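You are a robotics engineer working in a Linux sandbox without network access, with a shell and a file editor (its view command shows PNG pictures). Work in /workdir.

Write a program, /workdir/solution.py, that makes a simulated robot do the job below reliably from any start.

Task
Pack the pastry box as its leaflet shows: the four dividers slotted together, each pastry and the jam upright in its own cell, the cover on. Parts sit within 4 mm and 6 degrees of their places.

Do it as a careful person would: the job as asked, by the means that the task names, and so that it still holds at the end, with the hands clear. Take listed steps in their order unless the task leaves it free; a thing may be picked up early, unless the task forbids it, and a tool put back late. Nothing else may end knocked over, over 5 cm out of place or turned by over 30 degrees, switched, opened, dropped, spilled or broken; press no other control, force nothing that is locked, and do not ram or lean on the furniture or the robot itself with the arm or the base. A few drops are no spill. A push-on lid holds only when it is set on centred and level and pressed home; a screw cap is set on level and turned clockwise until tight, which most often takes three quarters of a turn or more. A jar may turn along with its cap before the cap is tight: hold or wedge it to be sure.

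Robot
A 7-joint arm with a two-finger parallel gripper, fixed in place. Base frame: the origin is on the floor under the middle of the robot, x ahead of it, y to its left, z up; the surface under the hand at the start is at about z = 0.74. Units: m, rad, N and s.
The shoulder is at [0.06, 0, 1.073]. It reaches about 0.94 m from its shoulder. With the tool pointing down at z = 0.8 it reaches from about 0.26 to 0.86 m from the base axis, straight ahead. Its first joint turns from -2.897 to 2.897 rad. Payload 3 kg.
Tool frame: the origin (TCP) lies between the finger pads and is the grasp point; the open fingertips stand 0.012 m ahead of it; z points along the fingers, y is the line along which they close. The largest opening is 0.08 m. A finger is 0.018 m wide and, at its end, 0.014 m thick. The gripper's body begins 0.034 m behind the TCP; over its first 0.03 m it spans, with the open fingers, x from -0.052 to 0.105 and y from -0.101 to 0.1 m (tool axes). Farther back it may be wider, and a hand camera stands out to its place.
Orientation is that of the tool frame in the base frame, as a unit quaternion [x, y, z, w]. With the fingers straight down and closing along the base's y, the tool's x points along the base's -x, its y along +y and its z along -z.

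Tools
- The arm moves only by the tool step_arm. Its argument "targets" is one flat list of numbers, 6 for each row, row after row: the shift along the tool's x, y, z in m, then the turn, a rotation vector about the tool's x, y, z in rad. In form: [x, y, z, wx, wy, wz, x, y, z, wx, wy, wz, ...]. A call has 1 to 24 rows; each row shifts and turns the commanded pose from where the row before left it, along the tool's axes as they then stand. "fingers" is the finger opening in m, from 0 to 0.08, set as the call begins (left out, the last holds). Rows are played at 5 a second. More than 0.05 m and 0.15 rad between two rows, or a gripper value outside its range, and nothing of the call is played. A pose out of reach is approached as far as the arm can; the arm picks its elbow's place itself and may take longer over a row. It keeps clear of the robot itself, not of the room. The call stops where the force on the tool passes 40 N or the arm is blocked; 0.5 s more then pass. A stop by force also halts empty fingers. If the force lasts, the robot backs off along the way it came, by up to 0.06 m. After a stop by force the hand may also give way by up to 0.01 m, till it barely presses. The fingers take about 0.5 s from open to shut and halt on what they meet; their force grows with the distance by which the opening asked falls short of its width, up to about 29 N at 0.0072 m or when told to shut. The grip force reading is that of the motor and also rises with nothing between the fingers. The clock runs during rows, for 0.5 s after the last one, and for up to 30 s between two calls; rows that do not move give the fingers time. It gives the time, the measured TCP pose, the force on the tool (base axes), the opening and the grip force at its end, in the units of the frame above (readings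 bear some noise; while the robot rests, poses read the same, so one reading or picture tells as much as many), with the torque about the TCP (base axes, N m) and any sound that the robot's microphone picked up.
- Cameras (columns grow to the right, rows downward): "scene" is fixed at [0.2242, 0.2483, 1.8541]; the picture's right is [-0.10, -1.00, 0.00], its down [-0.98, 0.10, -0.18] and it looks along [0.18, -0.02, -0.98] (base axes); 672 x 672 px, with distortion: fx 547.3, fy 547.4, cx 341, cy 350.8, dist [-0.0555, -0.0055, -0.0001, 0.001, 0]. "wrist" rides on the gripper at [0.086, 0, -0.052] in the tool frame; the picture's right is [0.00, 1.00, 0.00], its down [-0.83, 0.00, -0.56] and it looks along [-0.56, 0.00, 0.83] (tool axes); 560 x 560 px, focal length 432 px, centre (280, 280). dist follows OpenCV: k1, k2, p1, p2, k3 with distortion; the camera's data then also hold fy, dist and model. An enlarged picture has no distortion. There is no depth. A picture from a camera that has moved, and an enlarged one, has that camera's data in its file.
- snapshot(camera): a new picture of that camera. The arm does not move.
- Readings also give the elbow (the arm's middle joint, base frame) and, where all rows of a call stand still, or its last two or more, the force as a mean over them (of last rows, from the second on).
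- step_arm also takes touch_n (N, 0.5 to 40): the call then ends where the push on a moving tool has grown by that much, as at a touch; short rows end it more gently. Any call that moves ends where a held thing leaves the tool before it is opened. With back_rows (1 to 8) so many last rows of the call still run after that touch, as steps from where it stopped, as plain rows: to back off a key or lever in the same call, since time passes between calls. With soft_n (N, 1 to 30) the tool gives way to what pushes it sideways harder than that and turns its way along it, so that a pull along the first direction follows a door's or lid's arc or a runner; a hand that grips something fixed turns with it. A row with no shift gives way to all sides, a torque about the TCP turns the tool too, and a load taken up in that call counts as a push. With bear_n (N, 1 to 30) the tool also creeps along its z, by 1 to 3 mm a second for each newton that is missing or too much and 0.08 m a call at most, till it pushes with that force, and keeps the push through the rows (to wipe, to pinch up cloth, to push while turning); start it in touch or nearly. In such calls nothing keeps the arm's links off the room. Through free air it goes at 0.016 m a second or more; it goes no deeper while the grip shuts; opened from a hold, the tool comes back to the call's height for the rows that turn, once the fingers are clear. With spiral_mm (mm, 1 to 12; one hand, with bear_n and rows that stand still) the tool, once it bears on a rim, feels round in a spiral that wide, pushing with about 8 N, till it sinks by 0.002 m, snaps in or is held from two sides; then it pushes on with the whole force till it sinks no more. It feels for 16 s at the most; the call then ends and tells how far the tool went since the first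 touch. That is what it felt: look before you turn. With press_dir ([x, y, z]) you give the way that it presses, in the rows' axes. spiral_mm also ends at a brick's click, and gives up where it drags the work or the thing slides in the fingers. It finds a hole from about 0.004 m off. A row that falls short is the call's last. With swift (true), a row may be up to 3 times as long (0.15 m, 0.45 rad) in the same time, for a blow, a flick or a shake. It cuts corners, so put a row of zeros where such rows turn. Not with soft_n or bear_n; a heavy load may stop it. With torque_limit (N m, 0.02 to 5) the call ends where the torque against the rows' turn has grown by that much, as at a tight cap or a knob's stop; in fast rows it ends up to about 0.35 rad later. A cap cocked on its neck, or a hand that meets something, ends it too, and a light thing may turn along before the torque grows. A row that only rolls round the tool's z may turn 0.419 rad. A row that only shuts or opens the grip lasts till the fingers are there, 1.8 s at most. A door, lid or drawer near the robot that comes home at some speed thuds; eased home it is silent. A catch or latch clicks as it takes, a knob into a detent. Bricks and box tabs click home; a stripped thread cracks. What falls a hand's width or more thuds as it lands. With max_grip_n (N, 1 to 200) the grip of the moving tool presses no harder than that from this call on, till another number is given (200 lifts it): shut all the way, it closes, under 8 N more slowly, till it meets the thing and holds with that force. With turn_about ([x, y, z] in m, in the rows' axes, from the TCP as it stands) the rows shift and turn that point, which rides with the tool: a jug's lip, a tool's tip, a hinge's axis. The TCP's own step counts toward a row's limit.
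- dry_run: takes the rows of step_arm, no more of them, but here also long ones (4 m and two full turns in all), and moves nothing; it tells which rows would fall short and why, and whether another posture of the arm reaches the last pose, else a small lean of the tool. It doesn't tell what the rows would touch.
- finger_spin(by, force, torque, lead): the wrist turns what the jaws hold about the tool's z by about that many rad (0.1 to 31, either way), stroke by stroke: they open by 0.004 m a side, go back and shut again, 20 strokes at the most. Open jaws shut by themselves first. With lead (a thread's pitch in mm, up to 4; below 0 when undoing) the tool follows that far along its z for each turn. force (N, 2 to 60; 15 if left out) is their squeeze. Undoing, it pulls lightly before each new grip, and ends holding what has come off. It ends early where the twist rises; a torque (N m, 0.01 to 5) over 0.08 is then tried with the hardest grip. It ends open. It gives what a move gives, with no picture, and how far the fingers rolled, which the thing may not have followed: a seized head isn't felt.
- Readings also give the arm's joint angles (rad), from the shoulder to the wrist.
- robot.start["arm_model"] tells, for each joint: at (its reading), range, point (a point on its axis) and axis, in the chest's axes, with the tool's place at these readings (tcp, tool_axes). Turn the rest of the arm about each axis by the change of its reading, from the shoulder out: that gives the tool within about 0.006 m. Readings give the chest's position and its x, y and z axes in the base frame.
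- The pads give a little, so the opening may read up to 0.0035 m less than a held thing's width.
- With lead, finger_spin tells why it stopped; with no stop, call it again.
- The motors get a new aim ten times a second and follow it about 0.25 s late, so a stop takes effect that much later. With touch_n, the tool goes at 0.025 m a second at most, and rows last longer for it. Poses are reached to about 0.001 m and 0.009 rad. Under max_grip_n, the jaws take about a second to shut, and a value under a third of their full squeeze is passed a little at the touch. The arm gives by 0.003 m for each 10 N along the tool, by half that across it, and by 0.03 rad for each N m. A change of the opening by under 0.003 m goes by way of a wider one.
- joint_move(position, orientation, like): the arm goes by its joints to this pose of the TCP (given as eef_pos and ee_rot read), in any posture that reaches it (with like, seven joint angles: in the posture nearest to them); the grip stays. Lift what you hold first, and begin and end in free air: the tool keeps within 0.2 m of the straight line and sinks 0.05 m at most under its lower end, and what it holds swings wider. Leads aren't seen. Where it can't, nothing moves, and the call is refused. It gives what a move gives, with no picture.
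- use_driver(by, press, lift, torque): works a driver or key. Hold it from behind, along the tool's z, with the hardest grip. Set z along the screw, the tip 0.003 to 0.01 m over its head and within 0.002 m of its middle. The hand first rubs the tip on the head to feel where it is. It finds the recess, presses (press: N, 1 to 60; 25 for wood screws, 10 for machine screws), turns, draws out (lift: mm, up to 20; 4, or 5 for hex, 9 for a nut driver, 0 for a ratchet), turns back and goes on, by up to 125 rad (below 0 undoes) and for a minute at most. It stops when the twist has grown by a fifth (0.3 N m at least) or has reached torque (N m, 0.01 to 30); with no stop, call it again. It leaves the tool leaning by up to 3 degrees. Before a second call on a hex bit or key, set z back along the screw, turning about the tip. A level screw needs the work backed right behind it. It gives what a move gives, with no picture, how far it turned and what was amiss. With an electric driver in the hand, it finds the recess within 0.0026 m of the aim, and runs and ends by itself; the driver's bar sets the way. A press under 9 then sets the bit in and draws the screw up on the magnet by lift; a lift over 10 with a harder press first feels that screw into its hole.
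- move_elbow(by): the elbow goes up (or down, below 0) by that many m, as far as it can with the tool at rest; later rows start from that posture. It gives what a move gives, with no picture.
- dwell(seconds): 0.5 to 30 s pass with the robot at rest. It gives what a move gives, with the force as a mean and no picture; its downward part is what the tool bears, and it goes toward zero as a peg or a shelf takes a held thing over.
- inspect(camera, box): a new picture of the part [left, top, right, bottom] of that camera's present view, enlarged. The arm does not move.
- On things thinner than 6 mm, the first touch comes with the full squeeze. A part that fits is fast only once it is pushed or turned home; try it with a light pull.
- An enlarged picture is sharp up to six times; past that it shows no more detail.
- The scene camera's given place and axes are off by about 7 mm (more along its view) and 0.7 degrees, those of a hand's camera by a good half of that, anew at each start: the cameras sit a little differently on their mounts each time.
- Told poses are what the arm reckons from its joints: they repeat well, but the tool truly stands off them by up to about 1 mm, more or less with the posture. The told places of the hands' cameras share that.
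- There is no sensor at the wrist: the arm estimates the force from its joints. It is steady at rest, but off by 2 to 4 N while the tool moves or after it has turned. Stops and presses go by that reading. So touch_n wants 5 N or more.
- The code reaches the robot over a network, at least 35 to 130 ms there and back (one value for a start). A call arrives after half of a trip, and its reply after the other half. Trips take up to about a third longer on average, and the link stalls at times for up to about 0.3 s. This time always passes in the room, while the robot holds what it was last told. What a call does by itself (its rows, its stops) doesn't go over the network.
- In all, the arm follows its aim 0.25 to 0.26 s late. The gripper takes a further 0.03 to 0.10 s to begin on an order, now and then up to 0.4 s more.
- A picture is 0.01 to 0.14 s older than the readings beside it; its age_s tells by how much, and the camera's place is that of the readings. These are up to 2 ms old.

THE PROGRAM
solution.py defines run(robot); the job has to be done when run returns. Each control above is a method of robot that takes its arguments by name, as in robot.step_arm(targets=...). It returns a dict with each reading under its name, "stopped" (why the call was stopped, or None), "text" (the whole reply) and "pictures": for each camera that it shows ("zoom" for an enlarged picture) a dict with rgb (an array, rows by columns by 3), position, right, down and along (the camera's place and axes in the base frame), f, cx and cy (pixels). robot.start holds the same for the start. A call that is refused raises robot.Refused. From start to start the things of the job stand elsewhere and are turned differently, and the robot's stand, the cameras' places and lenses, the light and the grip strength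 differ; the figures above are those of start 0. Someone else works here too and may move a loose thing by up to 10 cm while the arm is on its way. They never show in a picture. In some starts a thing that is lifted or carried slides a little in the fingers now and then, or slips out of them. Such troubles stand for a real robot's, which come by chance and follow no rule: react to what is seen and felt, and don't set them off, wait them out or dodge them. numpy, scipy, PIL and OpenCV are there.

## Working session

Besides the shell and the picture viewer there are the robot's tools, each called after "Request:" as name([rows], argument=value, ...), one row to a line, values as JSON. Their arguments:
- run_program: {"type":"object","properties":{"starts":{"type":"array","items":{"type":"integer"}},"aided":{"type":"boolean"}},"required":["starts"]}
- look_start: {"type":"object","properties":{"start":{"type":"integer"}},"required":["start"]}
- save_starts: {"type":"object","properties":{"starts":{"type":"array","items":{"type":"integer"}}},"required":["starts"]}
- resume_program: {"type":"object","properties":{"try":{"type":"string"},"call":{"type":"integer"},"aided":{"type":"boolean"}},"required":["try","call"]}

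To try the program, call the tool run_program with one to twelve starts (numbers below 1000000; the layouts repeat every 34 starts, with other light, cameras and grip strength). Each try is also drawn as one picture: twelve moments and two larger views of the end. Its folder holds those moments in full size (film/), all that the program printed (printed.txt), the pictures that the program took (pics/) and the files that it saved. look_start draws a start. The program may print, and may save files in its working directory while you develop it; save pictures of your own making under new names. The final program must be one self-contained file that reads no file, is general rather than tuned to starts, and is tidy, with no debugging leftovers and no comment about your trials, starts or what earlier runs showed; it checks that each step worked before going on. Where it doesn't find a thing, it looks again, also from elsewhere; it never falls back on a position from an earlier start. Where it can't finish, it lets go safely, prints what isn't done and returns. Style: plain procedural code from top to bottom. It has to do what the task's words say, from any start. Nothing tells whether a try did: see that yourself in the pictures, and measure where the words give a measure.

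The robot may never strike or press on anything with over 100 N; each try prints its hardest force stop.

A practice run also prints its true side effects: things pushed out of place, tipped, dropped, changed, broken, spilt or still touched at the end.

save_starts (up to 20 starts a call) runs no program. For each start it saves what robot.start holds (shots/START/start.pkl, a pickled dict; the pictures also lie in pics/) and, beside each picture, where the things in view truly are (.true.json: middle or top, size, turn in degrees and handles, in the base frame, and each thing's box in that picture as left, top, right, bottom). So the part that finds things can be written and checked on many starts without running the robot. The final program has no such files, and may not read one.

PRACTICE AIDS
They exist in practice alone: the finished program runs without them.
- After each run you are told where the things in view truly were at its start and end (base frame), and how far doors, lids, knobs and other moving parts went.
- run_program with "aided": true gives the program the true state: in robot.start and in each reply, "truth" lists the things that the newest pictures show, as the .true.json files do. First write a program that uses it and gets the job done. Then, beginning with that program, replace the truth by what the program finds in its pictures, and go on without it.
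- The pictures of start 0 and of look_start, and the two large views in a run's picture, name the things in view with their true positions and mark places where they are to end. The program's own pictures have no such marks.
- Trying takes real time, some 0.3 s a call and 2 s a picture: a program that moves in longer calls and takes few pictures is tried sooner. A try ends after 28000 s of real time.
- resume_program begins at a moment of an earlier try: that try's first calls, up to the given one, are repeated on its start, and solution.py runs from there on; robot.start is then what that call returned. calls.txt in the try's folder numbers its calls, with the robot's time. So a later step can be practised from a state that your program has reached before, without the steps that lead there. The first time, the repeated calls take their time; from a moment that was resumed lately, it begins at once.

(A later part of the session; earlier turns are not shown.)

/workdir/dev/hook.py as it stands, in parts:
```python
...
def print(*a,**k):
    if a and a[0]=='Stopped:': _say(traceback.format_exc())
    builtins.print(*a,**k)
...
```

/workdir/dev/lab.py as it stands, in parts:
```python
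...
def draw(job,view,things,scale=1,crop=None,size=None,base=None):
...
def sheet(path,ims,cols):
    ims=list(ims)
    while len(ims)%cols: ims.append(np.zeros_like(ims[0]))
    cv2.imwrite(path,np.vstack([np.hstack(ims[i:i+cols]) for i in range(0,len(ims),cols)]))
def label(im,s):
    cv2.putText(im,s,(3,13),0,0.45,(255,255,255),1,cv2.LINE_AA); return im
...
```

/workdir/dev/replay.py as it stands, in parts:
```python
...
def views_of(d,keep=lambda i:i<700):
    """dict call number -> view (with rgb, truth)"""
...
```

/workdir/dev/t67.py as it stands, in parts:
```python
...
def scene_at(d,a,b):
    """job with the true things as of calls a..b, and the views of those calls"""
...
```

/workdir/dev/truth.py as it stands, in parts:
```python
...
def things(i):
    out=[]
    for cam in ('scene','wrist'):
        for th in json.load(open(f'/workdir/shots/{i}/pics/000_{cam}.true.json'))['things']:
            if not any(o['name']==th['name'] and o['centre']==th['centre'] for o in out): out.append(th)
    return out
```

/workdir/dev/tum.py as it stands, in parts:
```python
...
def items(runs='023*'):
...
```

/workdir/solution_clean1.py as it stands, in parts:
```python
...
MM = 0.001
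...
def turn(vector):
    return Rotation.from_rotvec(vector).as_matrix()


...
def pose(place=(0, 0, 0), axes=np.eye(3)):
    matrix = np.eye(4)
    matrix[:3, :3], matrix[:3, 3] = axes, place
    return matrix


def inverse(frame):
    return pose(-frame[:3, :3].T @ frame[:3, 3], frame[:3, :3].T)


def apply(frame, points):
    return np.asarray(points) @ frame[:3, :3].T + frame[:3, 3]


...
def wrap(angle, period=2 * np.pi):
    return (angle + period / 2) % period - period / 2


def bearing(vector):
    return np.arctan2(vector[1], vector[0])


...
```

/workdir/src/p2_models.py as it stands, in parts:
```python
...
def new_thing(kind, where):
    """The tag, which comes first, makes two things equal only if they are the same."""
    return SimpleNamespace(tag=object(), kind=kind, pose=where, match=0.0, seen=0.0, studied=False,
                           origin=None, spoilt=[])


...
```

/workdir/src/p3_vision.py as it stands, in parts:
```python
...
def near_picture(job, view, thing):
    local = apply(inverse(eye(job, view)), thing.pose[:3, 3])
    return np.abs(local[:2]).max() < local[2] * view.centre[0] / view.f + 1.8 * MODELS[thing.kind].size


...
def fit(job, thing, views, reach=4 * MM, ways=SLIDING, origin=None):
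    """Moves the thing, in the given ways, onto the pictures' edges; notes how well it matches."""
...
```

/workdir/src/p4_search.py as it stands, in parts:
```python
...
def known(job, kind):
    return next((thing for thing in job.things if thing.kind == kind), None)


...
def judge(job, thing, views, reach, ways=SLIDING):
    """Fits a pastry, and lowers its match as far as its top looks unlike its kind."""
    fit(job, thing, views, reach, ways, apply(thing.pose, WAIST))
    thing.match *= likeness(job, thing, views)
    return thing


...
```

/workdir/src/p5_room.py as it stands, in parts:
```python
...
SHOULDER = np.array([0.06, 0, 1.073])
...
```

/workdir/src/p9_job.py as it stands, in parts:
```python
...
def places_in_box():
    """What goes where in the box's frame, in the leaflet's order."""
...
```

```bash
cd /workdir && cat dev/lab.py; echo ------; cat dev/t83.py; echo ------; cat dev/t84.py; echo ------; cat dev/t67.py; echo -----; cat dev/x14.py; echo ----; cat dev/hook.py
```

```text
import glob, pickle, sys, time, os
for _f in sorted(glob.glob('/workdir/src/p*.py')): exec(compile(open(_f).read(),_f,'exec'))
np.set_printoptions(precision=4,suppress=True,linewidth=200)
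NAMES={'pastry box':'box','box cover':'cover','pastry pan':'pan','leaflet':'leaflet','long divider':'long divider','short divider':'short divider','mini chocolate roll':'chocolate roll','mini cinnamon swirl':'swirl','mini croissant':'croissant','mini brioche':'brioche','mini jam pot':'jam'}
def true_things(truth):
    out=[]
    for t in truth:
        k=NAMES.get(t['name'])
        if not k: continue
        c=np.array(t['centre']); R=turn(np.radians(t['yaw'])*Z)
        if k in DIVIDERS:
            P=pose(c,R@turn(np.pi/2*X) if 45<t['tilt']<135 else R)
        elif k=='leaflet': P=pose([c[0],c[1],.74]-R[:,1]*.0965,R)@MODELS[k].rests[0]
        else: P=pose([c[0],c[1],t['foot_top_z'][0]],R)
        out.append(new_thing(k,P))
    S=sorted([t for t in out if t.kind=='short divider'],key=lambda t:np.hypot(t.pose[0,3]-.06,t.pose[1,3]))
    if len(S)==2 and abs(spread(S[0].pose,S[1].pose)-.03)<.003 and S[0].pose[2,3]<.7525:
        y=unit(S[1].pose[:3,3]-S[0].pose[:3,3]); a=bearing(S[0].pose[:3,0]); y2=level(a+np.pi/2)
        if y2@y<0: y2=-y2
        c=(S[0].pose[:3,3]+S[1].pose[:3,3])/2-.03*y2; c[2]=.74
        out.append(new_thing('rack',pose(c,np.c_[np.cross(y2,Z),y2,Z])))
    return out
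def load(path):
    L=pickle.load(open(path,'rb')); V=[]; T=[]
    for l in L:
        for t in l['truth'] or []:
            if not any(t['name']==u['name'] and np.linalg.norm(np.array(t['centre'])-u['centre'])<.003 for u in T): T.append(t)
        if l['tag']=='scene' or l['pic']['position'][2]>1.35: continue
        v=new_view(l['pic'],l['pose'][0],l['gap']); v.tag=l['tag']; v.rgb=l['pic']['rgb']; V.append(v)
    job=SimpleNamespace(mount=MOUNT.copy(),things=[],doubt=.004,table=.74,mistakes=[],neutral=np.median([v.usual[1] for v in V if v.tag=='survey'] or [.17]))
    return job,V,true_things(T)
def calibrated(path):
    job,V,T=load(path); box=[t for t in T if t.kind=='box'][0]; b=new_thing('box',box.pose.copy())
    job.q=calibrate(job,b,[v for v in V if v.tag in('cal','survey')]); job.doubt=.001; job.table=b.pose[2,3]; job.box=b
    return job,V,T
def draw(job,view,things,scale=1,crop=None,size=None,base=None):
    im=(view.rgb if base is None else base)[:,:,::-1].copy(); o=np.zeros(2)
    if crop is not None:
        c=project(job,view,crop[0][None])[0]; r=crop[1]*view.f/np.linalg.norm(crop[0]-eye(job,view)[:3,3]); scale=size/(2*r); o=c-r
        im=cv2.warpAffine(im,np.array([[scale,0,-o[0]*scale],[0,scale,-o[1]*scale]]),(size,size),flags=cv2.INTER_CUBIC)
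    elif scale!=1: im=cv2.warpAffine(im,np.array([[scale,0,0],[0,scale,0.]]),(int(560*scale),)*2,flags=cv2.INTER_LINEAR)
    for t in things:
        rows=visible_edges(job,t,view); ok=in_sight(job,view,rows[:,:3],t)
        for p in (project(job,view,rows[ok,:3])-o)*scale: cv2.circle(im,tuple(np.int32(p*8)),8,(255,255,0),-1,cv2.LINE_AA,3)
    return im
def sheet(path,ims,cols):
    ims=list(ims)
    while len(ims)%cols: ims.append(np.zeros_like(ims[0]))
    cv2.imwrite(path,np.vstack([np.hstack(ims[i:i+cols]) for i in range(0,len(ims),cols)]))
def label(im,s):
    cv2.putText(im,s,(3,13),0,0.45,(255,255,255),1,cv2.LINE_AA); return im
def err(t,u):
    per=MODELS[t.kind].period
    return np.round(np.r_[(t.pose[:3,3]-u.pose[:3,3])*1000,np.degrees(wrap(bearing(t.pose[:3,0])-bearing(u.pose[:3,0]),per)) if per else 0],1)
exec(open('/workdir/dev/replay.py').read())
------
exec(open('/workdir/dev/lab.py').read())
d='035_start10201'; V=views_of(d,lambda i:i<40 or 100<i<123); job,_,T=job_of(d,V); job.table=job.box.pose[2,3]
U=V[104].truth+V[109].truth; print([(u['name'],u['centre'],u['tilt']) for u in V[104].truth if 'div' in u['name']])
job.things=[t for t in T if t.kind in LARGE and t.kind!='rack']
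rack=fit(job,new_thing('rack',pose((.325,.608,job.table),turn(np.radians(-45)*Z))),[V[104],V[109]],4*MM); job.things.append(rack)
job.things.append(new_thing('short divider',pose((.336,.619,job.table+.012),turn(np.radians(-45)*Z))))
for ks,r in (((104,109),.25),((111,113,117,120),.16)):
    t0=time.time(); G=fallen_dividers(job,new_chart(job,[V[k] for k in ks],(.357,.64),r),'short divider')
    for g in G[:3]: print(ks,'m%.2f s%.2f'%(g.match,g.seen),g.pose[:3,3],'roll %.0f pitch %.0f'%tuple(np.degrees(np.arcsin(g.pose[2,[1,0]]))),'%.0f'%np.degrees(bearing(g.pose[:3,0])))
    print(time.time()-t0)
g=G[0]; job.things.append(g); job.tool=V[120].tool; job.places=places_in_box()
p=best_plan(job,[g],goal_of(job,job.places[3])); print(p and (p.cost,posture(g.pose@p.grip.pose),apply(p.grip.pose,7*MM*Z),p.take))
sheet('view/a.png',[draw(job,V[k],[g],crop=(g.pose[:3,3],.1),size=400) for k in ks],4)
------
exec(open('/workdir/dev/tum.py').read())
part=int(sys.argv[1])
for i,o in enumerate(items('028*')):
    if i%2!=part or not o.close: continue
    G=fallen_dividers(o.job,new_chart(o.job,o.close,o.c,.16),o.kind)
    if not G: print(o.name,'none'); continue
    g=G[0]; e=(g.pose[:3,3]-o.c-(o.job.table-.74)*Z)/MM; lean=[h for h in G if .2<abs(h.pose[2,1])<.95]
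    print(o.name,o.kind[:5],'tilt',o.tilt,'m%.2f'%g.match,np.round(e,1),'roll %.0f pitch %.0f'%tuple(np.degrees(np.arcsin(np.clip(g.pose[2,[1,0]],-1,1)))),'best leaning %.2f'%lean[0].match if lean else '',flush=True)
------
exec(open('/workdir/dev/lab.py').read())
def scene_at(d,a,b):
    """job with the true things as of calls a..b, and the views of those calls"""
    V=views_of(d,lambda i:i<40 or a<=i<=b); job,_,T=job_of(d,V); job.table=job.box.pose[2,3]
    W=[V[k] for k in sorted(V) if k>=a]; U=[]
    for v in W[::-1]+[V[k] for k in sorted(V) if k<40]:
        for t in v.truth or []:
            if t['name'] not in NAMES or (v.n<40 and NAMES[t['name']] not in LARGE): continue
            same=[u for u in U if u['name']==t['name']]
            if len(same)<COUNTS[NAMES[t['name']]] and not any(np.linalg.norm(np.array(t['centre'])-u['centre'])<.02 for u in same): U.append(t)
    job.things=true_things(U); job.truth=U
    for t in job.things: t.pose=shifted(t.pose,(job.table-.74)*Z)
    return job,{v.n:v for v in W}
if __name__=='__main__':
  for d,a,b,kind,c in (('025_start35',390,440,'brioche',(.493,.362)),('025_start10',583,640,'chocolate roll',(.362,.519))):
    job,V=scene_at(d,a,b); t=min((t for t in job.things if t.kind==kind),key=lambda t:np.hypot(*(t.pose[:2,3]-c))); job.things.remove(t)
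    K=sorted(V); print(d,[(k,'%.2f'%(eye(job,V[k])[2,3]-.74),int(near_picture(job,V[k],t))) for k in K])
    chart=new_chart(job,[V[k] for k in K[:2]],c,.25); S=pastry_spots(job,chart)
    print([(round(s.score,2),round(spread(s.pose,t.pose)*1000)) for s in S[:8]])
    for ks in (K[:2],K[2:6]):
        vs=[V[k] for k in ks]
        print([(round(g.match,2),round(g.seen,2),err(g,t)) for g in upright_at(job,vs,t.pose[:3,3]+(.004,.003,0),kind)], 'true',judge(job,new_thing(kind,t.pose),vs,2*MM).match,likeness(job,t,vs),filling(job,t,vs))
-----
import re
_N=int(re.search(r'start(\d+)',os.getcwd()).group(1)); _S=SimpleNamespace(rng=np.random.default_rng(_N),n=0,last=False); _D.cap=520
def places_in_box(f=places_in_box): return f()[:4]
def lift(job,f=lift):
    th=job.held; rng=_S.rng
    if _N>=10000 or th.kind not in DIVIDERS or is_flat(th) or _S.last or over_box(job,th.pose) or th.origin is None:
        _S.last=False; return f(job)
    _S.last=True; up=rng.uniform(.012,.05); side=rng.choice([-1,1])*rng.uniform(1.5,4)*MM*th.pose[:3,1]
    a=shifted(job.tool,.01*Z); b=shifted(job.tool,up*Z+side); move(job,[a,b],1)
    if job.held:
        job.held=None; move(job,[raised_(job,b)],fingers=.02); set_fingers(job,.08); th.pose=shifted(th.pose,0*Z); lose(job,th)
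        _say('SABOTAGE drop',th.kind,'up %.0f'%(up/MM))
def raised_(job,b): return shifted(b,.04*Z)
def find_missing(job,kind,f=find_missing):
    lost=[t.kind for t in job.lost]; f(job,kind)
    if lost: _say('SABOTAGE result',[(u['name'][:5],u['tilt']) for u in _D.truth if 'divider' in u['name'] and u['tilt']%180])
----


# ======== debug hook (development only) ========
import pickle, time, traceback, os
_NAMES={'pastry box':'box','box cover':'cover','pastry pan':'pan','leaflet':'leaflet','long divider':'long divider','short divider':'short divider','mini chocolate roll':'chocolate roll','mini cinnamon swirl':'swirl','mini croissant':'croissant','mini brioche':'brioche','mini jam pot':'jam'}
_D=SimpleNamespace(log=[],out=None,truth=[],job=None,t=0,n=0,depth=0,t0=time.time(),prev=[],fresh=None,cap=1100)
def _say(*a):
    _D.out.write('%3d %4.0f '%(_D.n,_D.t)+'  '*_D.depth+' '.join(str(x) for x in a)+'\n'); _D.out.flush()
def _r(v,k=1): return '['+' '.join('%.*f'%(k,x) for x in np.ravel(v))+']'
def _centre(t):
    h={'box':12.3,'cover':39,'pan':12.5,'chocolate roll':15.5,'swirl':15,'croissant':16,'brioche':19.5,'jam':21}.get(t.kind,0)
    return apply(t.pose,h*MM*Z) if t.kind!='leaflet' else t.pose[:3,3]+unit(t.pose[:3,1]*(1,1,0))*.0965
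def _err(t):
    T=[u for u in _D.truth or [] if _NAMES.get(u['name'])==t.kind]
    if not T: return ''
    c=_centre(t); u=min(T,key=lambda u:np.linalg.norm(c-u['centre'])); per=MODELS[t.kind].period
    if t.kind in('box','cover'): per=2*np.pi
    e=(c-u['centre'])*1000
    if t.kind=='leaflet': e[2]=0
    return 'err'+_r(e,0)+(' %.0fdeg'%np.degrees(wrap(bearing(t.pose[:3,0])-np.radians(u['yaw']),per)) if per else '')+(' tilt%d'%u['tilt'] if u['tilt']%180 else '')
def _th(t): return '%s@%s m%.2f s%.2f %s'%(t.kind[:5],_r(t.pose[:3,3]*1000,0),t.match,t.seen,_err(t))
class _Cap(BaseException): pass
import builtins
def print(*a,**k):
    if a and a[0]=='Stopped:': _say(traceback.format_exc())
    builtins.print(*a,**k)
class _Proxy:
    def __init__(s,robot):
        s._r=robot; s.start=robot.start; s.Refused=robot.Refused; _D.log.append(('start',{},s._slim(robot.start)))
    def _slim(s,r):
        r=dict(r); r['pictures']={k:dict(p,rgb=cv2.imencode('.png',p['rgb'])[1]) for k,p in r.get('pictures',{}).items()}; return r
    def __getattr__(s,name):
        def call(**k):
            if _D.n>_D.cap: raise _Cap('call cap')
            r=getattr(s._r,name)(**k); _D.n+=1; _D.t=r.get('t',_D.t); _D.log.append((name,k,s._slim(r)))
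            if r.get('stopped'): _say('STOP',r['stopped'][:70],_r(r.get('eef_pos',[]),4),_r(r.get('wrist_force',[])),r.get('finger_gap'))
            if 'out of reach' in r.get('text','') and name!='move_elbow': _say('OUT',[l[:150] for l in r['text'].split('\n') if 'out of reach' in l],r['joint angles'])
            snd=[l for l in r.get('text','').split('\n') if 'sound' in l or 'heard' in l or 'thud' in l]
            if snd: _say('SOUND',snd)
            if r.get('truth'):
                _D.truth=r['truth']
                for u in r['truth']:
                    if u['name'] not in _NAMES: continue
                    same=[p for p in _D.prev if p['name']==u['name']]
                    p=min(same,key=lambda p:np.linalg.norm(np.array(p['centre'])-u['centre']),default=None)
                    d=np.linalg.norm(np.array(p['centre'])-u['centre']) if p else 9
                    if d>.0025:
                        if len(same)>=COUNTS[_NAMES[u['name']]]+(u['name']=='leaflet'):
                            h=_D.job.held if _D.job else None
                            if not(h and h.kind==_NAMES[u['name']]) and (d>.0045 and _D.fresh!=_NAMES[u['name']] or u['name']=='pastry box'): _say('TRUE',u['name'],'now',u['centre'],u['yaw'],u['tilt'],'nearest old %.0f mm'%(d*1000))
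                        _D.prev.append(u)
            return r
        return call
def _wrap(name,before=None,after=None,nest=True):
    f=globals()[name]
    def g(*a,**k):
        if a and hasattr(a[0],'things'): _D.job=a[0]
        if before: _say(name,before(*a,**k))
        t=time.time(); _D.depth+=nest
        try: r=f(*a,**k)
        finally: _D.depth-=nest
        if after: _say('=',name,after(r,*a,**k),'(%.0fs)'%(time.time()-t) if time.time()-t>4 else '')
        return r
    globals()[name]=g
def _plan(p):
    g=p.grip.pose; tip=apply(g,7*MM*Z); st=posture(p.thing.pose@g)
    return '%s u%.0f tip%.0f across%.0f lean%.0f spin%.1f r%.2f cost%.1f gap%.0f %s%s'%(_th(p.thing),tip[0]/MM,tip[2]/MM-5,np.degrees(bearing(g[:3,1]))%180,np.degrees(np.linalg.norm(st[4:])),st[3],st[1],p.cost,p.take.gap/MM,'' if is_upright(p.thing) else 'TUMBLED%.0f '%np.degrees(np.arccos(p.thing.pose[2,2])),'' if p.spot is None else 'PARK'+_r(p.spot[:2,3],3)+' t%.0f'%np.degrees(np.arccos(min(1,p.spot[2,2]))))
def _admit(job,guesses,least,f=admit):
    old=list(job.things); f(job,guesses,least)
    for t in job.things:
        if not any(t is o for o in old): _say('found',_th(t),'' if is_upright(t) or t.kind=='leaflet' else 'TUMBLED%.0f'%np.degrees(np.arccos(t.pose[2,2])))
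admit=_admit
def _refit(job,thing,views,reach=4*MM,f=refit):
    b=thing.pose; r=f(job,thing,views,reach)
    import inspect as _i
    who=_i.stack()[1].function
    if who!='refresh' or r is False or apart(b,thing.pose)[0]>2*MM: _say('refit',who,r,_th(thing),'moved %.1f %.1f'%(apart(b,thing.pose)[0]/MM,np.degrees(apart(b,thing.pose)[1])))
    return r
refit=_refit
def _check_hold(job,view,f=check_hold):
    r=f(job,view)
    if job.held.kind in PASTRIES: _say('hold',_th(job.held),'gap %.1f'%(job.reading['finger_gap']/MM),'CHANGED %.1f'%(r/MM) if r else '')
    return r
check_hold=_check_hold
def _route(job,goal,f=route):
    p=f(job,goal); room=min(room_on_way(job,t) for t in p)
    if room<0.004: _say('TIGHT route %.1f'%(room/MM))
    return p
route=_route
_wrap('calibrate',None,lambda r,job,box,views:'%d of %d table %.4f mount %s %s'%(r,len(views),job.table,_r((job.mount[:3,3]-MOUNT[:3,3])/MM),_th(box)))
_wrap('get_bearings',None,lambda r,job:'missing %s'%[k for k in COUNTS if missing(job,k)])
_wrap('fill',lambda job,p:'%d %s ---------- real %.0fs'%([q is p for q in job.places].index(True),p.kind,time.time()-_D.t0))
_wrap('find_missing',lambda job,k:'%s lost %s'%(k,[t.kind for t in job.lost]),lambda r,job,k:[k for k in COUNTS if missing(job,k)])
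_wrap('nudge',lambda job,p,v,g:_plan(p)+' '+_mis(job,p.thing))
_wrap('grasp',lambda job,p,v:_plan(p),lambda r,job,p,v:'%s gap %.1f'%(r,job.reading['finger_gap']/MM))
for _n in ('lower','ease_in'): _wrap(_n,None,lambda r,job,lay:'%s drop %.1f off %s F %s'%(r,lay.drop/MM,_r((measured(job)[:3,3]-lay.tool[:3,3])/MM),_r(job.reading['wrist_force'])),False)
def _mis(job,t):
    for p in job.places:
        if occupant(job,p) is t:
            l=inverse(goal_of(job,p))@t.pose
            return 'misfit %.2f off %s %.1f'%(misfit(job,p),_r(l[:3,3]/MM),np.degrees(wrap(bearing(l[:3,0]),MODELS[t.kind].period or 1e-9)))
    return 'aside'
def way_out(job,f=way_out):
    r=f(job)
    if np.hypot(*r[:2])>MM: _say('WAYOUT',_r(r/MM))
    return r
_wrap('stand_up',None,lambda r,job,s:'%s gap %.1f %s'%(bool(job.held),job.reading['finger_gap']/MM,_th(job.held) if job.held else ''))
def line_up(job,tool,f=line_up):
    a=measured(job)[:2,3]-tool[:2,3]; n=_D.n; f(job,tool); _say('line_up',_D.n-n,_r(a/MM),_r((measured(job)[:2,3]-tool[:2,3])/MM))
def check_dividers(job,views,f=check_dividers):
    T=[t for t in contents(job) if t.kind in DIVIDERS]; f(job,views); _say('dividers',' '.join('%.2f/%.2f'%(t.match,t.seen) for t in T))
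_wrap('set_down_here',lambda job:'')
_wrap('look_over_box',None,lambda r,job:' '.join('%.2f'%misfit(job,p) for p in job.places[:-1]))
_wrap('check_laid',None,lambda r,job,t:'%s %s'%(_th(t),_mis(job,t)))
_f=let_go
def let_go(job,gap):
    _D.fresh=job.held.kind; return _f(job,gap)
_f2=fill
def fill(job,i):
    _D.fresh=None; return _f2(job,i)
_wrap('lose',lambda job,t:_th(t))
_wrap('put_away',lambda job:'held')
_wrap('side_step',None,lambda r,*a:bool(r))
def _verdict(T):
    B=[u for u in T if u['name']=='pastry box']
    if not B: B=[u for u in _D.prev if u['name']=='pastry box'][-1:]
    b=pose(np.r_[B[0]['centre'][:2],.74],turn(np.radians(B[0]['yaw'])*Z)); out=[]
    for p in places_in_box():
        g=b@p.pose; C=[u for u in (_D.last if p.kind!='cover' else T) if _NAMES.get(u['name'])==p.kind]
        g=(_D.lastbox if p.kind!='cover' else b)@p.pose
        if not C: out.append('%s?'%p.kind[:3]); continue
        u=min(C,key=lambda u:np.linalg.norm(u['centre'][:2]-g[:2,3])); per=MODELS[p.kind].period
        d=np.linalg.norm(u['centre'][:2]-g[:2,3])/MM; a=abs(np.degrees(wrap(np.radians(u['yaw'])-bearing(g[:3,0]),per))) if per else 0; tl=min(u['tilt'],180-u['tilt']) if p.kind in DIVIDERS else u['tilt']
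        if d>2.6 or a>3.5 or tl>3: out.append('%s %.1fmm %.0fdeg t%d'%(p.kind[:3],d,a,tl))
    return out
def look_over_box(job,f=look_over_box):
    f(job); _D.last=_D.truth; B=[u for u in _D.truth if u['name']=='pastry box']
    if B: _D.lastbox=pose(np.r_[B[0]['centre'][:2],.74],turn(np.radians(B[0]['yaw'])*Z))
_run=run
def run(robot):
    _D.out=open('debug.txt','w')
    try: _run(_Proxy(robot))
    except (Exception,_Cap): _say(traceback.format_exc()); print(traceback.format_exc()[-600:])
    finally:
        try: _say('TRUTH',_verdict(_D.truth))
        except Exception as e: _say('TRUTH ?',e)
        _say('END real %.0fs'%(time.time()-_D.t0))
        if type(robot).__name__!='Fake': pickle.dump(_D.log,open('calls.pkl','wb'))
```

```bash
cd /workdir && cat src/p5_room.py; cat src/p2_models.py
```

```text
# ---------------------------------------------------------------- room for the hand, and reach

SHOULDER = np.array([0.06, 0, 1.073])
HAND = np.array([(0, 0, -67, 33, 106, 35), (-26, 0, -68, 31, 34, 38),
                 (66, 0, -68, 43, 36, 38), (0, 0, -180, 62, 62, 80)]) * MM
SPINS = (-1.97, 3.54)


def downward(heading):
    """The tool's axes with the fingers down and the camera looking toward this heading."""
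    return np.c_[-level(heading), level(heading + np.pi / 2), -Z]


def separation(a, blocks_a, b, blocks_b):
    """A lower bound on the distance between two sets of blocks; below zero they overlap."""
    own, other = a[:3, :3].T, b[:3, :3].T
    axes = unit(np.vstack([own, other, np.cross(own[:, None], other).reshape(9, 3) + 1e-9])).T
    offsets = (apply(a, blocks_a[:, :3]) @ axes)[:, None] - apply(b, blocks_b[:, :3]) @ axes
    extent = (blocks_a[:, 3:] @ np.abs(own @ axes))[:, None] + blocks_b[:, 3:] @ np.abs(other @ axes)
    return (np.abs(offsets) - extent).max(2).min()


def room_of(job, frame, blocks, without=()):
    """How far these blocks stay from the known things."""
    room = 0.1
    for thing in job.things:
        shape = MODELS[thing.kind]
        if spread(frame, thing.pose) < 1.5 * shape.size + 0.25 and thing not in without:
            room = min(room, separation(frame, blocks, thing.pose, shape.blocks))
    return room


def wrist_of(tool):
    """Where the forearm ends, from the shoulder, and the direction to there from the tool's axis."""
    ahead = tool[:3, 2]
    joint = tool[:3, 3] - 0.207 * ahead - SHOULDER
    inward = -unit(joint * (1, 1, 0))
    inward = unit(inward - (inward @ ahead) * ahead)
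    return joint + 0.088 * inward, inward


def room_for_hand(job, tool, gap, without=()):
    wrist = np.r_[apply(inverse(tool), SHOULDER + wrist_of(tool)[0]), 0.045, 0.045, 0.045]
    blocks = np.vstack([HAND, finger_blocks(gap), wrist])
    return min(corners(tool, blocks)[:, 2].min() - job.table, room_of(job, tool, blocks, without))


def posture(tool):
    """A tool pose as bearing, radius and height about the shoulder, spin of the wrist, and lean."""
    arm = tool[:3, 3] - SHOULDER
    lean = swing(-Z, tool[:3, 2])
    heading = bearing(-(lean.T @ tool[:3, 0]))
    spin = wrap(heading - bearing(arm) - np.mean(SPINS)) + np.mean(SPINS)
    return np.r_[bearing(arm), np.hypot(*arm[:2]), tool[2, 3], spin, turn(-bearing(arm) * Z) @ turn_of(lean)]


def tool_at(stance):
    side, radius, height, spin = stance[:4]
    return pose(SHOULDER * (1, 1, 0) + radius * level(side) + height * Z,
                turn(turn(side * Z) @ stance[4:]) @ downward(side + spin))


def strain(tool):
    """Zero well within the arm's reach, one at its limit, more beyond it."""
    ahead, (wrist, inward) = tool[:3, 2], wrist_of(tool)
    span = np.linalg.norm(wrist)
    elbow = np.arccos(np.clip((0.393 ** 2 + span ** 2 - 0.327 ** 2) / (2 * 0.393 * span), -1, 1))
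    forearm = turn(elbow * unit(np.cross(Z, wrist))) @ unit(wrist)
    bend = np.arctan2(-forearm @ inward, forearm @ ahead)
    spin = np.arctan2(np.cross(tool[:3, 0], inward) @ ahead, tool[:3, 0] @ inward)
    spin = abs(wrap(spin - np.mean(SPINS))) - np.ptp(SPINS) / 2
    return max(0, 1 + (span - 0.712) / 0.03, 1 + (0.27 - span) / 0.03, 1 + spin / 0.2, 1 - bend / 0.3)
# ---------------------------------------------------------------- models of the things

# How brightness, redness and yellowness change across an edge, from the thing outward:
# three weights for the signed changes, three for changes either way.
GREEN, BRIGHT, DARK, BAKED, PLAIN = range(5)
CONTRASTS = np.array([[0.2, 1.0, 0.0, 0.0, 0.0, 0.0],
                      [-1.0, 0.0, 0.0, 0.0, 0.0, 0.0],
                      [1.0, 0.0, 0.0, 0.0, 0.0, 0.0],
                      [0.0, -1.0, -0.15, 0.3, 0.0, 0.0],
                      [0.0, 0.0, 0.0, 0.8, 0.8, 0.1]], np.float32)
IS_GREEN, IS_BROWN, IS_PALE = range(3)

TABLE = 0.74
FLOOR = 3 * MM
INSIDE = np.array([93, 78]) * MM
CELL = np.array([63, 53, 0]) * MM
LARGE = ("leaflet", "box", "cover", "pan", "rack")
DIVIDERS = ("long divider", "short divider")
PASTRIES = ("croissant", "swirl", "chocolate roll", "brioche", "jam")
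ROWS = (("croissant", "swirl", "chocolate roll"),
        ("brioche", "jam", "brioche"),
        ("chocolate roll", "swirl", "croissant"))
COUNTS = {"leaflet": 1, "box": 1, "cover": 1, "pan": 1, "rack": 1, "long divider": 2, "short divider": 2,
          "croissant": 2, "swirl": 2, "chocolate roll": 2, "brioche": 2, "jam": 1}

# How far a divider's slots are from its middle, and whether they open upward or downward in the box.
SLOTS = {"long divider": (31.5, 1), "short divider": (26.5, -1)}

# Spots of the print that are lighter than the spots half a turn from them.
PRINTS = {"box": [(x, 0, 3) for x in (-64.5, -54, -38, -10.5, 59.5, 70)] + [(17, 51, 3), (17, -53, 3)],
          "cover": [(x, -59, 49.3) for x in range(-30, 31, 2)] + [(x, -34, 49.3) for x in range(-64, 65, 4)]}

# A pastry's top and foot: the height, and the ranges of how deep its dark lines are, how red and how yellow it is.
FACES = {"croissant": [(27, (0.08, 0.45), (0.28, 0.75), (0.3, 3)), (0, (0.05, 0.3), (0.28, 0.75), (0.3, 3))],
         "chocolate roll": [(29, (0.2, 3), (0.28, 0.75), (0.3, 3)), (0, (0.001, 0.1), (0.28, 0.75), (0.3, 3))],
         "swirl": [(29, (0.22, 3), (0.14, 0.5), (0.3, 3)), (0, (0.001, 0.08), (0.25, 0.6), (0.3, 3))],
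         "brioche": [(28, (0.04, 0.35), (0.42, 0.85), (0.3, 3)), (0, (0.001, 0.2), (0.42, 0.85), (0.3, 3))],
         "jam": [(42, (0.001, 0.05), (-0.12, 0.45), (0.3, 3)), (0, (0.001, 0.14), (0.55, 3), (-1, 0.6))]}


def edge(a, b, out, contrast, step=7):
    """Rows of (point, tangent, outward direction, contrast) along a straight edge."""
    a, b = np.array(a, float), np.array(b, float)
    count = max(1, round(np.linalg.norm(b - a) / step))
    return [np.r_[(a + (b - a) * (i + 0.5) / count) * MM, unit(b - a), out, contrast]
            for i in range(count)]


def outline(x, y, z, contrast, corner=0, side=1, step=7):
    """The four edges of a level rectangle with these half sizes."""
    rows = []
    for s in (-1, 1):
        rows += edge((s * x, corner - y, z), (s * x, y - corner, z), side * s * X, contrast, step)
        rows += edge((corner - x, s * y, z), (x - corner, s * y, z), side * s * Y, contrast, step)
    return rows


def curve(points, contrast, side=1):
    """Edge rows along a chain of points; outward is to its right, seen from above."""
    points = np.array(points, float)
    return [edge(a, b, side * unit(np.cross(b - a, Z)), contrast, 1e3)[0]
            for a, b in zip(points, points[1:])]


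def ring(radius, z, count=32):
    return [radius * level(a) + z * Z for a in np.linspace(0, 2 * np.pi, count + 1)]


def slice_across(x, middle, width, height, slant=0):
    """A cross section of a rolled pastry: round above, flattened below."""
    angles = np.linspace(0, 2 * np.pi, 24, endpoint=False)
    rise = np.where(np.sin(angles) > 0, 0.62, 0.48) * np.sin(angles)
    across = width * np.cos(angles)
    return np.c_[x + slant * across, middle + across, height * np.maximum(0.38 + rise, 0)]


def patch(xs, ys, z, colour, weight):
    """Rows of (point, colour, weight) over an area that has this colour, or lacks it."""
    return [(x * MM, y * MM, z * MM, colour, weight / (len(xs) * len(ys))) for x in xs for y in ys]


def baked(x, y, z):
    """A brown top of these half sizes, with nothing brown close around it."""
    inside = [(k * x * np.cos(a) * MM, k * y * np.sin(a) * MM, z * MM, IS_BROWN, 0.6 / 16)
              for k in (0.3, 0.7) for a in np.arange(8) * np.pi / 4]
    return inside + [((x + 14) * np.cos(a) * MM, (y + 14) * np.sin(a) * MM, z * MM, IS_BROWN, -0.4 / 12)
                     for a in np.arange(12) * np.pi / 6]


def model(blocks, edges=(), patches=(), lumps=(), rests=(np.eye(4),), period=np.pi, slack=0.4):
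    """Blocks (middle, half size) fill a thing's room; lumps are convex pieces of its outline."""
    blocks = np.array(blocks, float) * MM
    return SimpleNamespace(blocks=blocks, edges=np.array(edges).reshape(-1, 10),
                           patches=np.array(patches).reshape(-1, 5),
                           lumps=[(np.vstack(points) * MM, contrast) for points, contrast in lumps],
                           rests=rests, period=period, slack=slack * MM,
                           size=np.max(np.abs(blocks[:, :2]) + blocks[:, 3:5]))


def box_model():
    edges = outline(96, 81, 24.5, BRIGHT, 3) + outline(93, 78, 24.5, BRIGHT, 3, -1)
    edges += outline(102, 87, 1.8, GREEN, 3)
    blocks = [(0, 0, 1, 102, 87, 1)]
    for s in (-1, 1):
        blocks += [(s * 94.5, 0, 12.35, 1.5, 81, 12.35), (0, s * 79.5, 12.35, 96, 1.5, 12.35)]
        for e in (-1, 1):
            edges += edge((s * 31.5 + e * 0.8, -76, 3), (s * 31.5 + e * 0.8, 76, 3), e * X, DARK)
            edges += edge((-90, s * 26.5 + e * 0.8, 3), (90, s * 26.5 + e * 0.8, 3), e * Y, DARK)
    patches = patch((-63, 0, 63), (-67, -39, -13, 13, 39, 67), 3, IS_PALE, 0.3)
    return model(blocks, edges, patches)


def cover_model():
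    edges = outline(100, 85, 49.3, GREEN, 3) + outline(100, 85, 0, GREEN, 3, step=14)
    edges += outline(90, 75, 49.3, BRIGHT, 10) + outline(88, 73, 49.3, BRIGHT, 10, -1)
    for x, y in itertools.product((-100, 100), (-85, 85)):
        edges += edge((x, y, 3), (x, y, 46), (x / 100, y / 85, 0), GREEN)
    patches = patch((-75, -50, 50, 75), (-62, -15, 15, 62), 49.3, IS_GREEN, 0.6)
    return model([(0, 0, 24.6, 100, 85, 24.6), (0, 0, 63.6, 40, 2.5, 14.4)], edges, patches)


def pan_model():
    edges = outline(121.7, 134.7, 23.3, PLAIN, 25) + outline(117.5, 130.5, 24, BRIGHT, 25, -1)
    edges += outline(107.5, 120.5, 1.5, PLAIN, 20, step=14)
    blocks = []
    for s in (-1, 1):
        for x, z, wide, high in ((119.7, 22, 2.2, 1.5), (116.2, 16, 2.2, 5), (111.8, 6.5, 2.5, 5)):
            blocks += [(s * x, 0, z, wide, x + 1, high), (0, s * (x + 13), z, x - 12, wide, high)]
        blocks += [(s * 111.5, e * 124.5, 17, 5.5, 5.5, 7) for e in (-1, 1)]
    return model(blocks, edges, slack=0.8)


def rack_model():
    edges, blocks = [], [(0, 0, 1, 68, 62, 1)]
    for s in (-1, 1):
        edges += edge((-55, s * 62, 1.5), (55, s * 62, 1.5), s * Y, BAKED)
        for low, high in ((-62, -47), (-43, -17), (-13, 13), (17, 43), (47, 62)):
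            blocks.append((s * 62, (low + high) / 2, 4, 6, (high - low) / 2, 4))
            edges += edge((s * 68, low, 8), (s * 68, high, 8), s * X, PLAIN, 5)
            edges += edge((s * 56, low, 8), (s * 56, high, 8), -s * X, PLAIN, 5)
            edges += edge((s * 56, low, 8), (s * 68, low, 8), -Y, PLAIN)
            edges += edge((s * 56, high, 8), (s * 68, high, 8), Y, PLAIN)
    patches = patch((-62, -20, 20, 62), (-56, -30, 0, 30, 56), 4, IS_BROWN, 0.7)
    patches += patch((-40, 0, 40), (-70, 70), 4, IS_BROWN, -0.2)
    patches += patch((-77, 77), (-30, 0, 30), 4, IS_BROWN, -0.2)
    return model(blocks, edges, patches, slack=0.6)


def leaflet_model():
    """The board's own frame: the middle of its foot, with y running up its face."""
    edges = edge((-205, 0, 0), (205, 0, 0), -Y, BRIGHT)
    for s in (-1, 1):
        edges += edge((s * 210, 5, 0), (s * 210, 290, 0), s * X, BRIGHT)
    patches = patch((-190, -160, -20, 20, 170, 190), (15, 30), 0, IS_PALE, 0.3)
    patches += patch((-115, -100, -85, 80, 100, 120), (35, 50), 0, IS_GREEN, 0.6)
    patches += patch((-180, -20, 20, 180), (35, 50), 0, IS_GREEN, -0.6)
    return model([(0, 155, -12, 210, 155, 12)], edges, patches,
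                 rests=[pose(axes=turn(np.radians(60) * X))], period=2 * np.pi, slack=0.8)


def divider_model(half, slot, slotted):
    """Its frame is at its middle, upright as in the box."""
    edges = []
    for s, e in itertools.product((-1, 1), (-1, 1)):
        spans = [(3 - half, half - 3)]
        if e == slotted:
            spans = [(3 - half, -slot - 4), (4 - slot, slot - 4), (slot + 4, half - 3)]
        for low, high in spans:
            edges += edge((low, s * 1.5, e * 10), (high, s * 1.5, e * 10), s * Y + e * Z, PLAIN)
        edges += edge((e * half, s * 1.5, -6), (e * half, s * 1.5, 9), e * X + s * Y, PLAIN, 3)
        edges += (5 - 2 * s) * edge((e * half, -1.5, s * 10), (e * half, 1.5, s * 10), e * X + s * Z, PLAIN)
        for side in (-1, 1):
            x = e * slot + side * 1.7
            edges += edge((x, s * 1.5, slotted), (x, s * 1.5, slotted * 7), s * Y - side * X, PLAIN, 3)
        if slotted > 0:
            x = e * slot + s * 3.5
            edges += 2 * edge((x, -1.5, 10), (x, 1.5, 10), Z - s * X, PLAIN)
    patches = patch(np.linspace(12 - half, half - 12, 14), [0], 9, IS_BROWN, 0.5)
    patches += patch((3 - half, 7 - half, half - 7, half - 3), [0], 9, IS_BROWN, 0.4)
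    patches += patch((-half - 9, -half - 4, half + 4, half + 9), [0], 9, IS_BROWN, -0.35)
    rests = [pose(10 * MM * Z), pose(1.5 * MM * Z, turn(np.pi / 2 * X))]
    return model([(0, 0, 0, half, 1.5, 10)], edges, patches, rests=rests)


def croissant_model():
    bands = ((6.1, 0.07, 0, 18.7, 31.2, 1), (11.3, 0.08, 0.5, 15.1, 26.5, 1.08), (16.5, 0.14, 1.6, 11.7, 20, 1.11),
             (20, 0.16, 3, 8.2, 16.3, 1.18), (23.5, 0.05, 4.8, 5.3, 10.8, 1.25), (27, 0, 7.3, 1.6, 5.3, 2.4))
    lumps, edges, near, lean = [], [], 0, 0
    for far, slant, middle, width, height, taper in bands:
        outer = slice_across(far, middle, width, height, slant)
        inner = slice_across(near, middle - 0.3 * (taper - 1) * width, taper * width, taper * height, lean)
        for s in (-1, 1):
            lumps.append(([inner * (s, 1, 1), outer * (s, 1, 1)], BAKED))
            edges += curve(outer[1:12] * (s, 1, 1), PLAIN) if far < 21 else []
        near, lean = far, slant
    blocks = [(0, 0, 12, 7, 17, 12), (0, 0, 15, 7, 10, 15), (0, 1, 9, 16, 11, 9), (0, 5, 4, 25, 5, 4)]
    return model(blocks, edges, baked(23, 17, 18), lumps, period=2 * np.pi, slack=0.75)


def roll_model():
    sections = ((0, 1), (10, 0.99), (17, 0.94), (21, 0.85), (23.7, 0.62))
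    lumps = [([slice_across(s * x, 0, 18.8 * k, 31 * k) + 13 * (1 - k) * Z
               for x, k in sections for s in (-1, 1)], BAKED)]
    edges = []
    for x, side in itertools.product((-11.7, 0, 11.7), (-1, 1)):
        stripe = slice_across(x + side * 1.0, 0, 19.1, 31.3)[3:10]
        edges += 2 * curve(stripe + 0.1 * stripe[:, 1:2] * X, DARK, -side)
    blocks = [(0, 0, 11, 22, 16.5, 11), (0, 0, 14.5, 20, 9, 14.5)]
    return model(blocks, edges, baked(24, 19, 18), lumps, slack=0.9)


def round_blocks(radius, low, high):
    return [(0, 0, (low + high) / 2, radius * a, radius * b, (high - low) / 2)
            for a, b in ((0.9, 0.44), (0.71, 0.71), (0.44, 0.9))]


def swirl_model():
    lumps = [([ring(r, z) for r, z in ((19, 0), (20.7, 5), (21, 15), (20.3, 26.5), (18, 29))], BAKED)]
    return model(round_blocks(21, 0, 28), curve(ring(20.8, 26, 36), BRIGHT), baked(21, 21, 18), lumps,
                 period=0, slack=0.9)


def brioche_model():
    body = ((16.5, 0), (20.2, 13), (19.6, 17), (17, 21.5), (12.5, 25), (7, 27))
    knob = [ring(9.1 * np.cos(a), 30.8 + 8.2 * np.sin(a), 20) for a in np.linspace(-0.8, 1.4, 7)]
    lumps = [([ring(r, z) for r, z in body], BAKED), (knob, BAKED)]
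    edges = curve(ring(19.8, 14.5, 24), BAKED)
    blocks = round_blocks(20, 0, 17) + round_blocks(16, 17, 22) + round_blocks(9, 22, 37)
    return model(blocks, edges, baked(20, 20, 18), lumps, period=0, slack=0.9)


def jam_model():
    lumps = [([ring(19, 0), ring(20, 2), ring(20, 30)], PLAIN),
             ([ring(19.5, 33), ring(19.5, 41), ring(18.6, 42)], PLAIN)]
    edges = curve(ring(19, 41.9, 24), PLAIN) + curve(ring(19.6, 33, 24), PLAIN)
    return model(round_blocks(20, 0, 41.5), edges, lumps=lumps, period=0, slack=0.7)


MODELS = {"box": box_model(), "cover": cover_model(), "pan": pan_model(), "rack": rack_model(),
          "leaflet": leaflet_model(),
          "long divider": divider_model(92, *SLOTS["long divider"]),
          "short divider": divider_model(77, *SLOTS["short divider"]),
          "croissant": croissant_model(), "chocolate roll": roll_model(), "swirl": swirl_model(),
          "brioche": brioche_model(), "jam": jam_model()}


@functools.cache
def crust(kind):
    """Points all over the surface of a pastry."""
    faces = np.vstack([points[ConvexHull(points).simplices] for points, _ in MODELS[kind].lumps])
    shares = np.array([share for share in itertools.product(range(13), repeat=3) if sum(share) == 12]) / 12
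    points = (shares @ faces).reshape(-1, 3)
    return points[np.unique(np.rint(points / (2.2 * MM)), axis=0, return_index=True)[1]]


def new_thing(kind, where):
    """The tag, which comes first, makes two things equal only if they are the same."""
    return SimpleNamespace(tag=object(), kind=kind, pose=where, match=0.0, seen=0.0, studied=False,
                           origin=None, spoilt=[])


def is_upright(thing):
    return thing.pose[2, 2] > 0.97


def is_flat(thing):
    return thing.kind in DIVIDERS and abs(thing.pose[2, 1]) > 0.9


def finger_blocks(gap):
    blocks = []
    for s in (-1, 1):
        blocks += [(0, s * (gap / 2 + 7 * MM), 1.5 * MM, 9 * MM, 7 * MM, 10.5 * MM),
                   (0, s * (gap / 2 + 12 * MM), -13 * MM, 10 * MM, 8 * MM, 5 * MM),
                   (0, s * (gap / 2 + 17 * MM), -29 * MM, 10.5 * MM, 9.5 * MM, 11 * MM)]
    return np.array(blocks)
```

```bash
cd /workdir && cat dev/replay.py; for s in 5000 5004 5015 5020 5030; do echo "=== $s"; grep -n -v "refit\|line_up\|hold " runs/036_start$s/debug.txt | tail -32 | cut -c1-170 | head -14; done
```

```text
# usage: exec after lab.py; replay(run_dir, stop_at_call) -> job at that call (raises Stop inside)
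class Stop(BaseException): pass
class Fake:
    replay=1
    class Refused(Exception): pass
    def __init__(s,d,stop=10**9):
        s.L=pickle.load(open(d+'/calls.pkl','rb')); s.i=0; s.stop=stop; s.start=s.full(s.L[0][2])
    def full(s,r):
        r=dict(r); r['pictures']={k:dict(p,rgb=cv2.imdecode(p['rgb'],1)) for k,p in r.get('pictures',{}).items()}; return r
    def __getattr__(s,name):
        def call(**k):
            s.i+=1
            if s.i>s.stop or s.i>=len(s.L): raise Stop()
            n,k0,r=s.L[s.i]
            if n!=name: print('DIVERGED at',s.i,n,name); raise Stop()
            return s.full(r)
        return call
def rundir(x): return '/workdir/runs/'+x if os.path.isdir('/workdir/runs/'+x) else sorted(glob.glob('/workdir/runs/%s*'%x))[-1] if not os.path.isdir(x) else x
def views_of(d,keep=lambda i:i<700):
    """dict call number -> view (with rgb, truth)"""
    L=pickle.load(open(rundir(d)+'/calls.pkl','rb')); V={}; last=L[0][2]
    for i,(n,k,r) in enumerate(L):
        if 'eef_pos' in r: last=r
        if n=='snapshot' and 'wrist' in r['pictures'] and keep(i):
            p=dict(r['pictures']['wrist']); p['rgb']=cv2.imdecode(p['rgb'],1)
            v=new_view(p,last['eef_pos'],last['finger_gap']); v.rgb=p['rgb']; v.truth=r.get('truth'); v.n=i; V[i]=v
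    return V
def job_of(d,V=None):
    """job calibrated from the run's first views, using truth for the box's start"""
    V=V or views_of(d); first=[V[k] for k in sorted(V)[:13]]
    T=[]
    for v in first:
        for t in v.truth or []:
            if not any(t['name']==u['name'] and np.linalg.norm(np.array(t['centre'])-u['centre'])<.003 for u in T): T.append(t)
    T=true_things(T); box=[t for t in T if t.kind=='box'][0]
    job=SimpleNamespace(mount=MOUNT.copy(),things=[],doubt=.004,table=.74,mistakes=[],held=None,lost=[],neutral=np.median([v.usual for v in first[:5]],axis=0))
    b=new_thing('box',box.pose.copy()); job.q=calibrate(job,b,first); job.doubt=.001; job.box=b
    return job,V,T
=== 5000
63:135  390   found long @[428 668 747] m0.72 s1.00 err[-0 -1 -0] -0deg tilt52 TUMBLED52
64:135  390 = find_missing [] (107s)
65:135  390 SABOTAGE result [('long ', 52)]
66:135  390 fill 1 long divider ---------- real 604s
67:135  390   = side_step False (14s)
68:140  430 fill 1 long divider ---------- real 637s
69:140  430   = side_step False (11s)
70:147  454 fill 1 long divider ---------- real 662s
71:147  454   = side_step False (8s)
72:152  473 fill 1 long divider ---------- real 690s
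73:152  473   = side_step False (21s)
74:157  494 fill 1 long divider ---------- real 727s
75:157  494   = side_step False (8s)
76:162  514 fill 1 long divider ---------- real 748s
=== 5004
67:165  476   found short@[294 719 750] m0.57 s0.87 err[-1 -0 -2] 0deg tilt108 TUMBLED90
68:165  476 = find_missing [] (215s)
69:165  476 SABOTAGE result [('short', 108), ('long ', 90)]
70:165  476 fill 1 long divider ---------- real 697s
71:165  476   = side_step False 
72:170  505 fill 1 long divider ---------- real 713s
73:170  505   = side_step False 
74:175  515 fill 1 long divider ---------- real 721s
75:175  515   = side_step False 
76:180  525 fill 1 long divider ---------- real 728s
77:180  525   = side_step False 
78:185  535 fill 1 long divider ---------- real 737s
79:185  535   = side_step False 
80:190  545 fill 1 long divider ---------- real 743s
=== 5015
93:160  400   lose short@[465 750 795] m0.79 s0.76 err[7 8 46] 0deg tilt90
94:160  400   SABOTAGE drop short divider up 42
95:160  400 find_missing long divider lost ['short divider']
96:167  419   found rack@[431 715 741] m0.84 s0.77  
97:172  442   found short@[458 742 751] m0.79 s1.00 err[0 0 2] 0deg tilt90 TUMBLED90
98:172  442 = find_missing [] (67s)
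99:172  442 SABOTAGE result [('long ', 90), ('short', 90)]
100:172  442 fill 1 long divider ---------- real 559s
101:172  442   = side_step False 
102:177  463 fill 1 long divider ---------- real 570s
103:177  463   = side_step False 
104:182  475 fill 1 long divider ---------- real 577s
105:182  475   = side_step False 
106:187  485 fill 1 long divider ---------- real 583s
=== 5020
54: 97  247   = check_laid long @[451 498 753] m0.65 s0.87 err[1 -1 0] 0deg misfit 0.37 off [1.4 -0.2 -0.0] 0.1 (5s)
55: 97  247 fill 1 long divider ---------- real 404s
56: 97  247   = side_step False 
57:102  258 fill 1 long divider ---------- real 412s
58:102  258   = side_step False 
59:107  268 fill 1 long divider ---------- real 419s
60:107  268   = side_step False 
61:112  278 fill 1 long divider ---------- real 426s
62:112  278   = side_step False 
63:117  287 fill 1 long divider ---------- real 433s
64:117  287   = side_step False 
65:122  297 fill 1 long divider ---------- real 440s
66:122  297   = side_step False 
67:127  307 fill 1 long divider ---------- real 447s
=== 5030
125:259  652   found short@[435 577 748] m0.61 s1.00 err[-0 -0 -1] -0deg tilt90 TUMBLED90
126:259  652 = find_missing [] (58s)
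127:259  652 SABOTAGE result [('short', 90)]
128:259  652 fill 3 short divider ---------- real 790s
129:259  652   = side_step False 
130:266  684 fill 3 short divider ---------- real 804s
131:266  684   = side_step False 
132:271  694 fill 3 short divider ---------- real 810s
133:271  694   = side_step False 
134:276  704 fill 3 short divider ---------- real 815s
135:276  704   = side_step False 
136:281  715 fill 3 short divider ---------- real 821s
137:281  715   = side_step False 
138:286  725 fill 3 short divider ---------- real 827s
```

```bash
cd /workdir && cat > dev/t85.py <<'EOF'
__name__='x'
exec(open('/workdir/dev/t67.py').read())
import re
CASES={'5000':(128,150),'5004':(158,175),'5015':(165,182),'5020':(95,110),'5030':(252,271)}
ims=[]
for s,(a,b) in CASES.items():
    d='036_start'+s; job,V=scene_at(d,a,b); job.places=places_in_box(); job.side=bearing(known(job,'box').pose[:3,3]-SHOULDER)
    job.things=[t for t in job.things if t.kind!='rack']
    txt=open('runs/%s/debug.txt'%d).read(); m=re.findall(r'found rack@\[(\d+) (-?\d+) (\d+)\]',txt)[-1]
    c=np.array([float(x) for x in m])/1000; W=views_of(d,lambda i:i<40 or a<=i<=b); K=sorted(V)
    vs=[W[k] for k in W if near_picture(job,W[k],new_thing('rack',pose(c)))][-4:]
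    best=max((judge(job,fit(job,new_thing('rack',pose(np.r_[c[:2],job.table],turn(a_*Z))),vs,6*MM),vs,2*MM) for a_ in np.arange(0,np.pi,.15)),key=lambda t:t.match)
    job.things.append(best); job.tool=V[K[-1]].tool
    print(s,'rack',best.pose[:3,3],np.degrees(bearing(best.pose[:3,0])),best.match,[ (u['name'][:5],u['tilt'],np.round(apply(inverse(best.pose),np.array(u['centre'])+(job.table-.74)*Z)*1000),round(np.degrees(wrap(np.radians(u['yaw'])-bearing(best.pose[:3,0]),np.pi)))) for u in job.truth if 'divider' in u['name']])
    pickle.dump((job,),open('/tmp/case%s.pkl'%s,'wb')) if 0 else None
    pickle.dump(dict(things=[(t.kind,t.pose) for t in job.things],table=job.table,tool=job.tool,truth=job.truth,side=job.side),open('dev/case%s.pkl'%s,'wb'))
    ims.append(label(draw(job,vs[-1],[best],crop=(best.pose[:3,3],.2),size=480),s))
sheet('view/a.png',ims,3)
EOF
timeout 550 python dev/t85.py
```

```text
Traceback (most recent call last):
  File "/workdir/dev/t85.py", line 12, in <module>
    best=max((judge(job,fit(job,new_thing('rack',pose(np.r_[c[:2],job.table],turn(a_*Z))),vs,6*MM),vs,2*MM) for a_ in np.arange(0,np.pi,.15)),key=lambda t:t.match)
  File "/workdir/dev/t85.py", line 12, in <genexpr>
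    best=max((judge(job,fit(job,new_thing('rack',pose(np.r_[c[:2],job.table],turn(a_*Z))),vs,6*MM),vs,2*MM) for a_ in np.arange(0,np.pi,.15)),key=lambda t:t.match)
              ~~~~~^^^^^^^^^^^^^^^^^^^^^^^^^^^^^^^^^^^^^^^^^^^^^^^^^^^^^^^^^^^^^^^^^^^^^^^^^^^^^^^^^^^^^^^^
  File "/workdir/src/p4_search.py", line 191, in judge
    thing.match *= likeness(job, thing, views)
                   ~~~~~~~~^^^^^^^^^^^^^^^^^^^
  File "/workdir/src/p3_vision.py", line 216, in likeness
    for height, lines, redness, yellowness in FACES[thing.kind]:
                                              ~~~~~^^^^^^^^^^^^
KeyError: 'rack'
```

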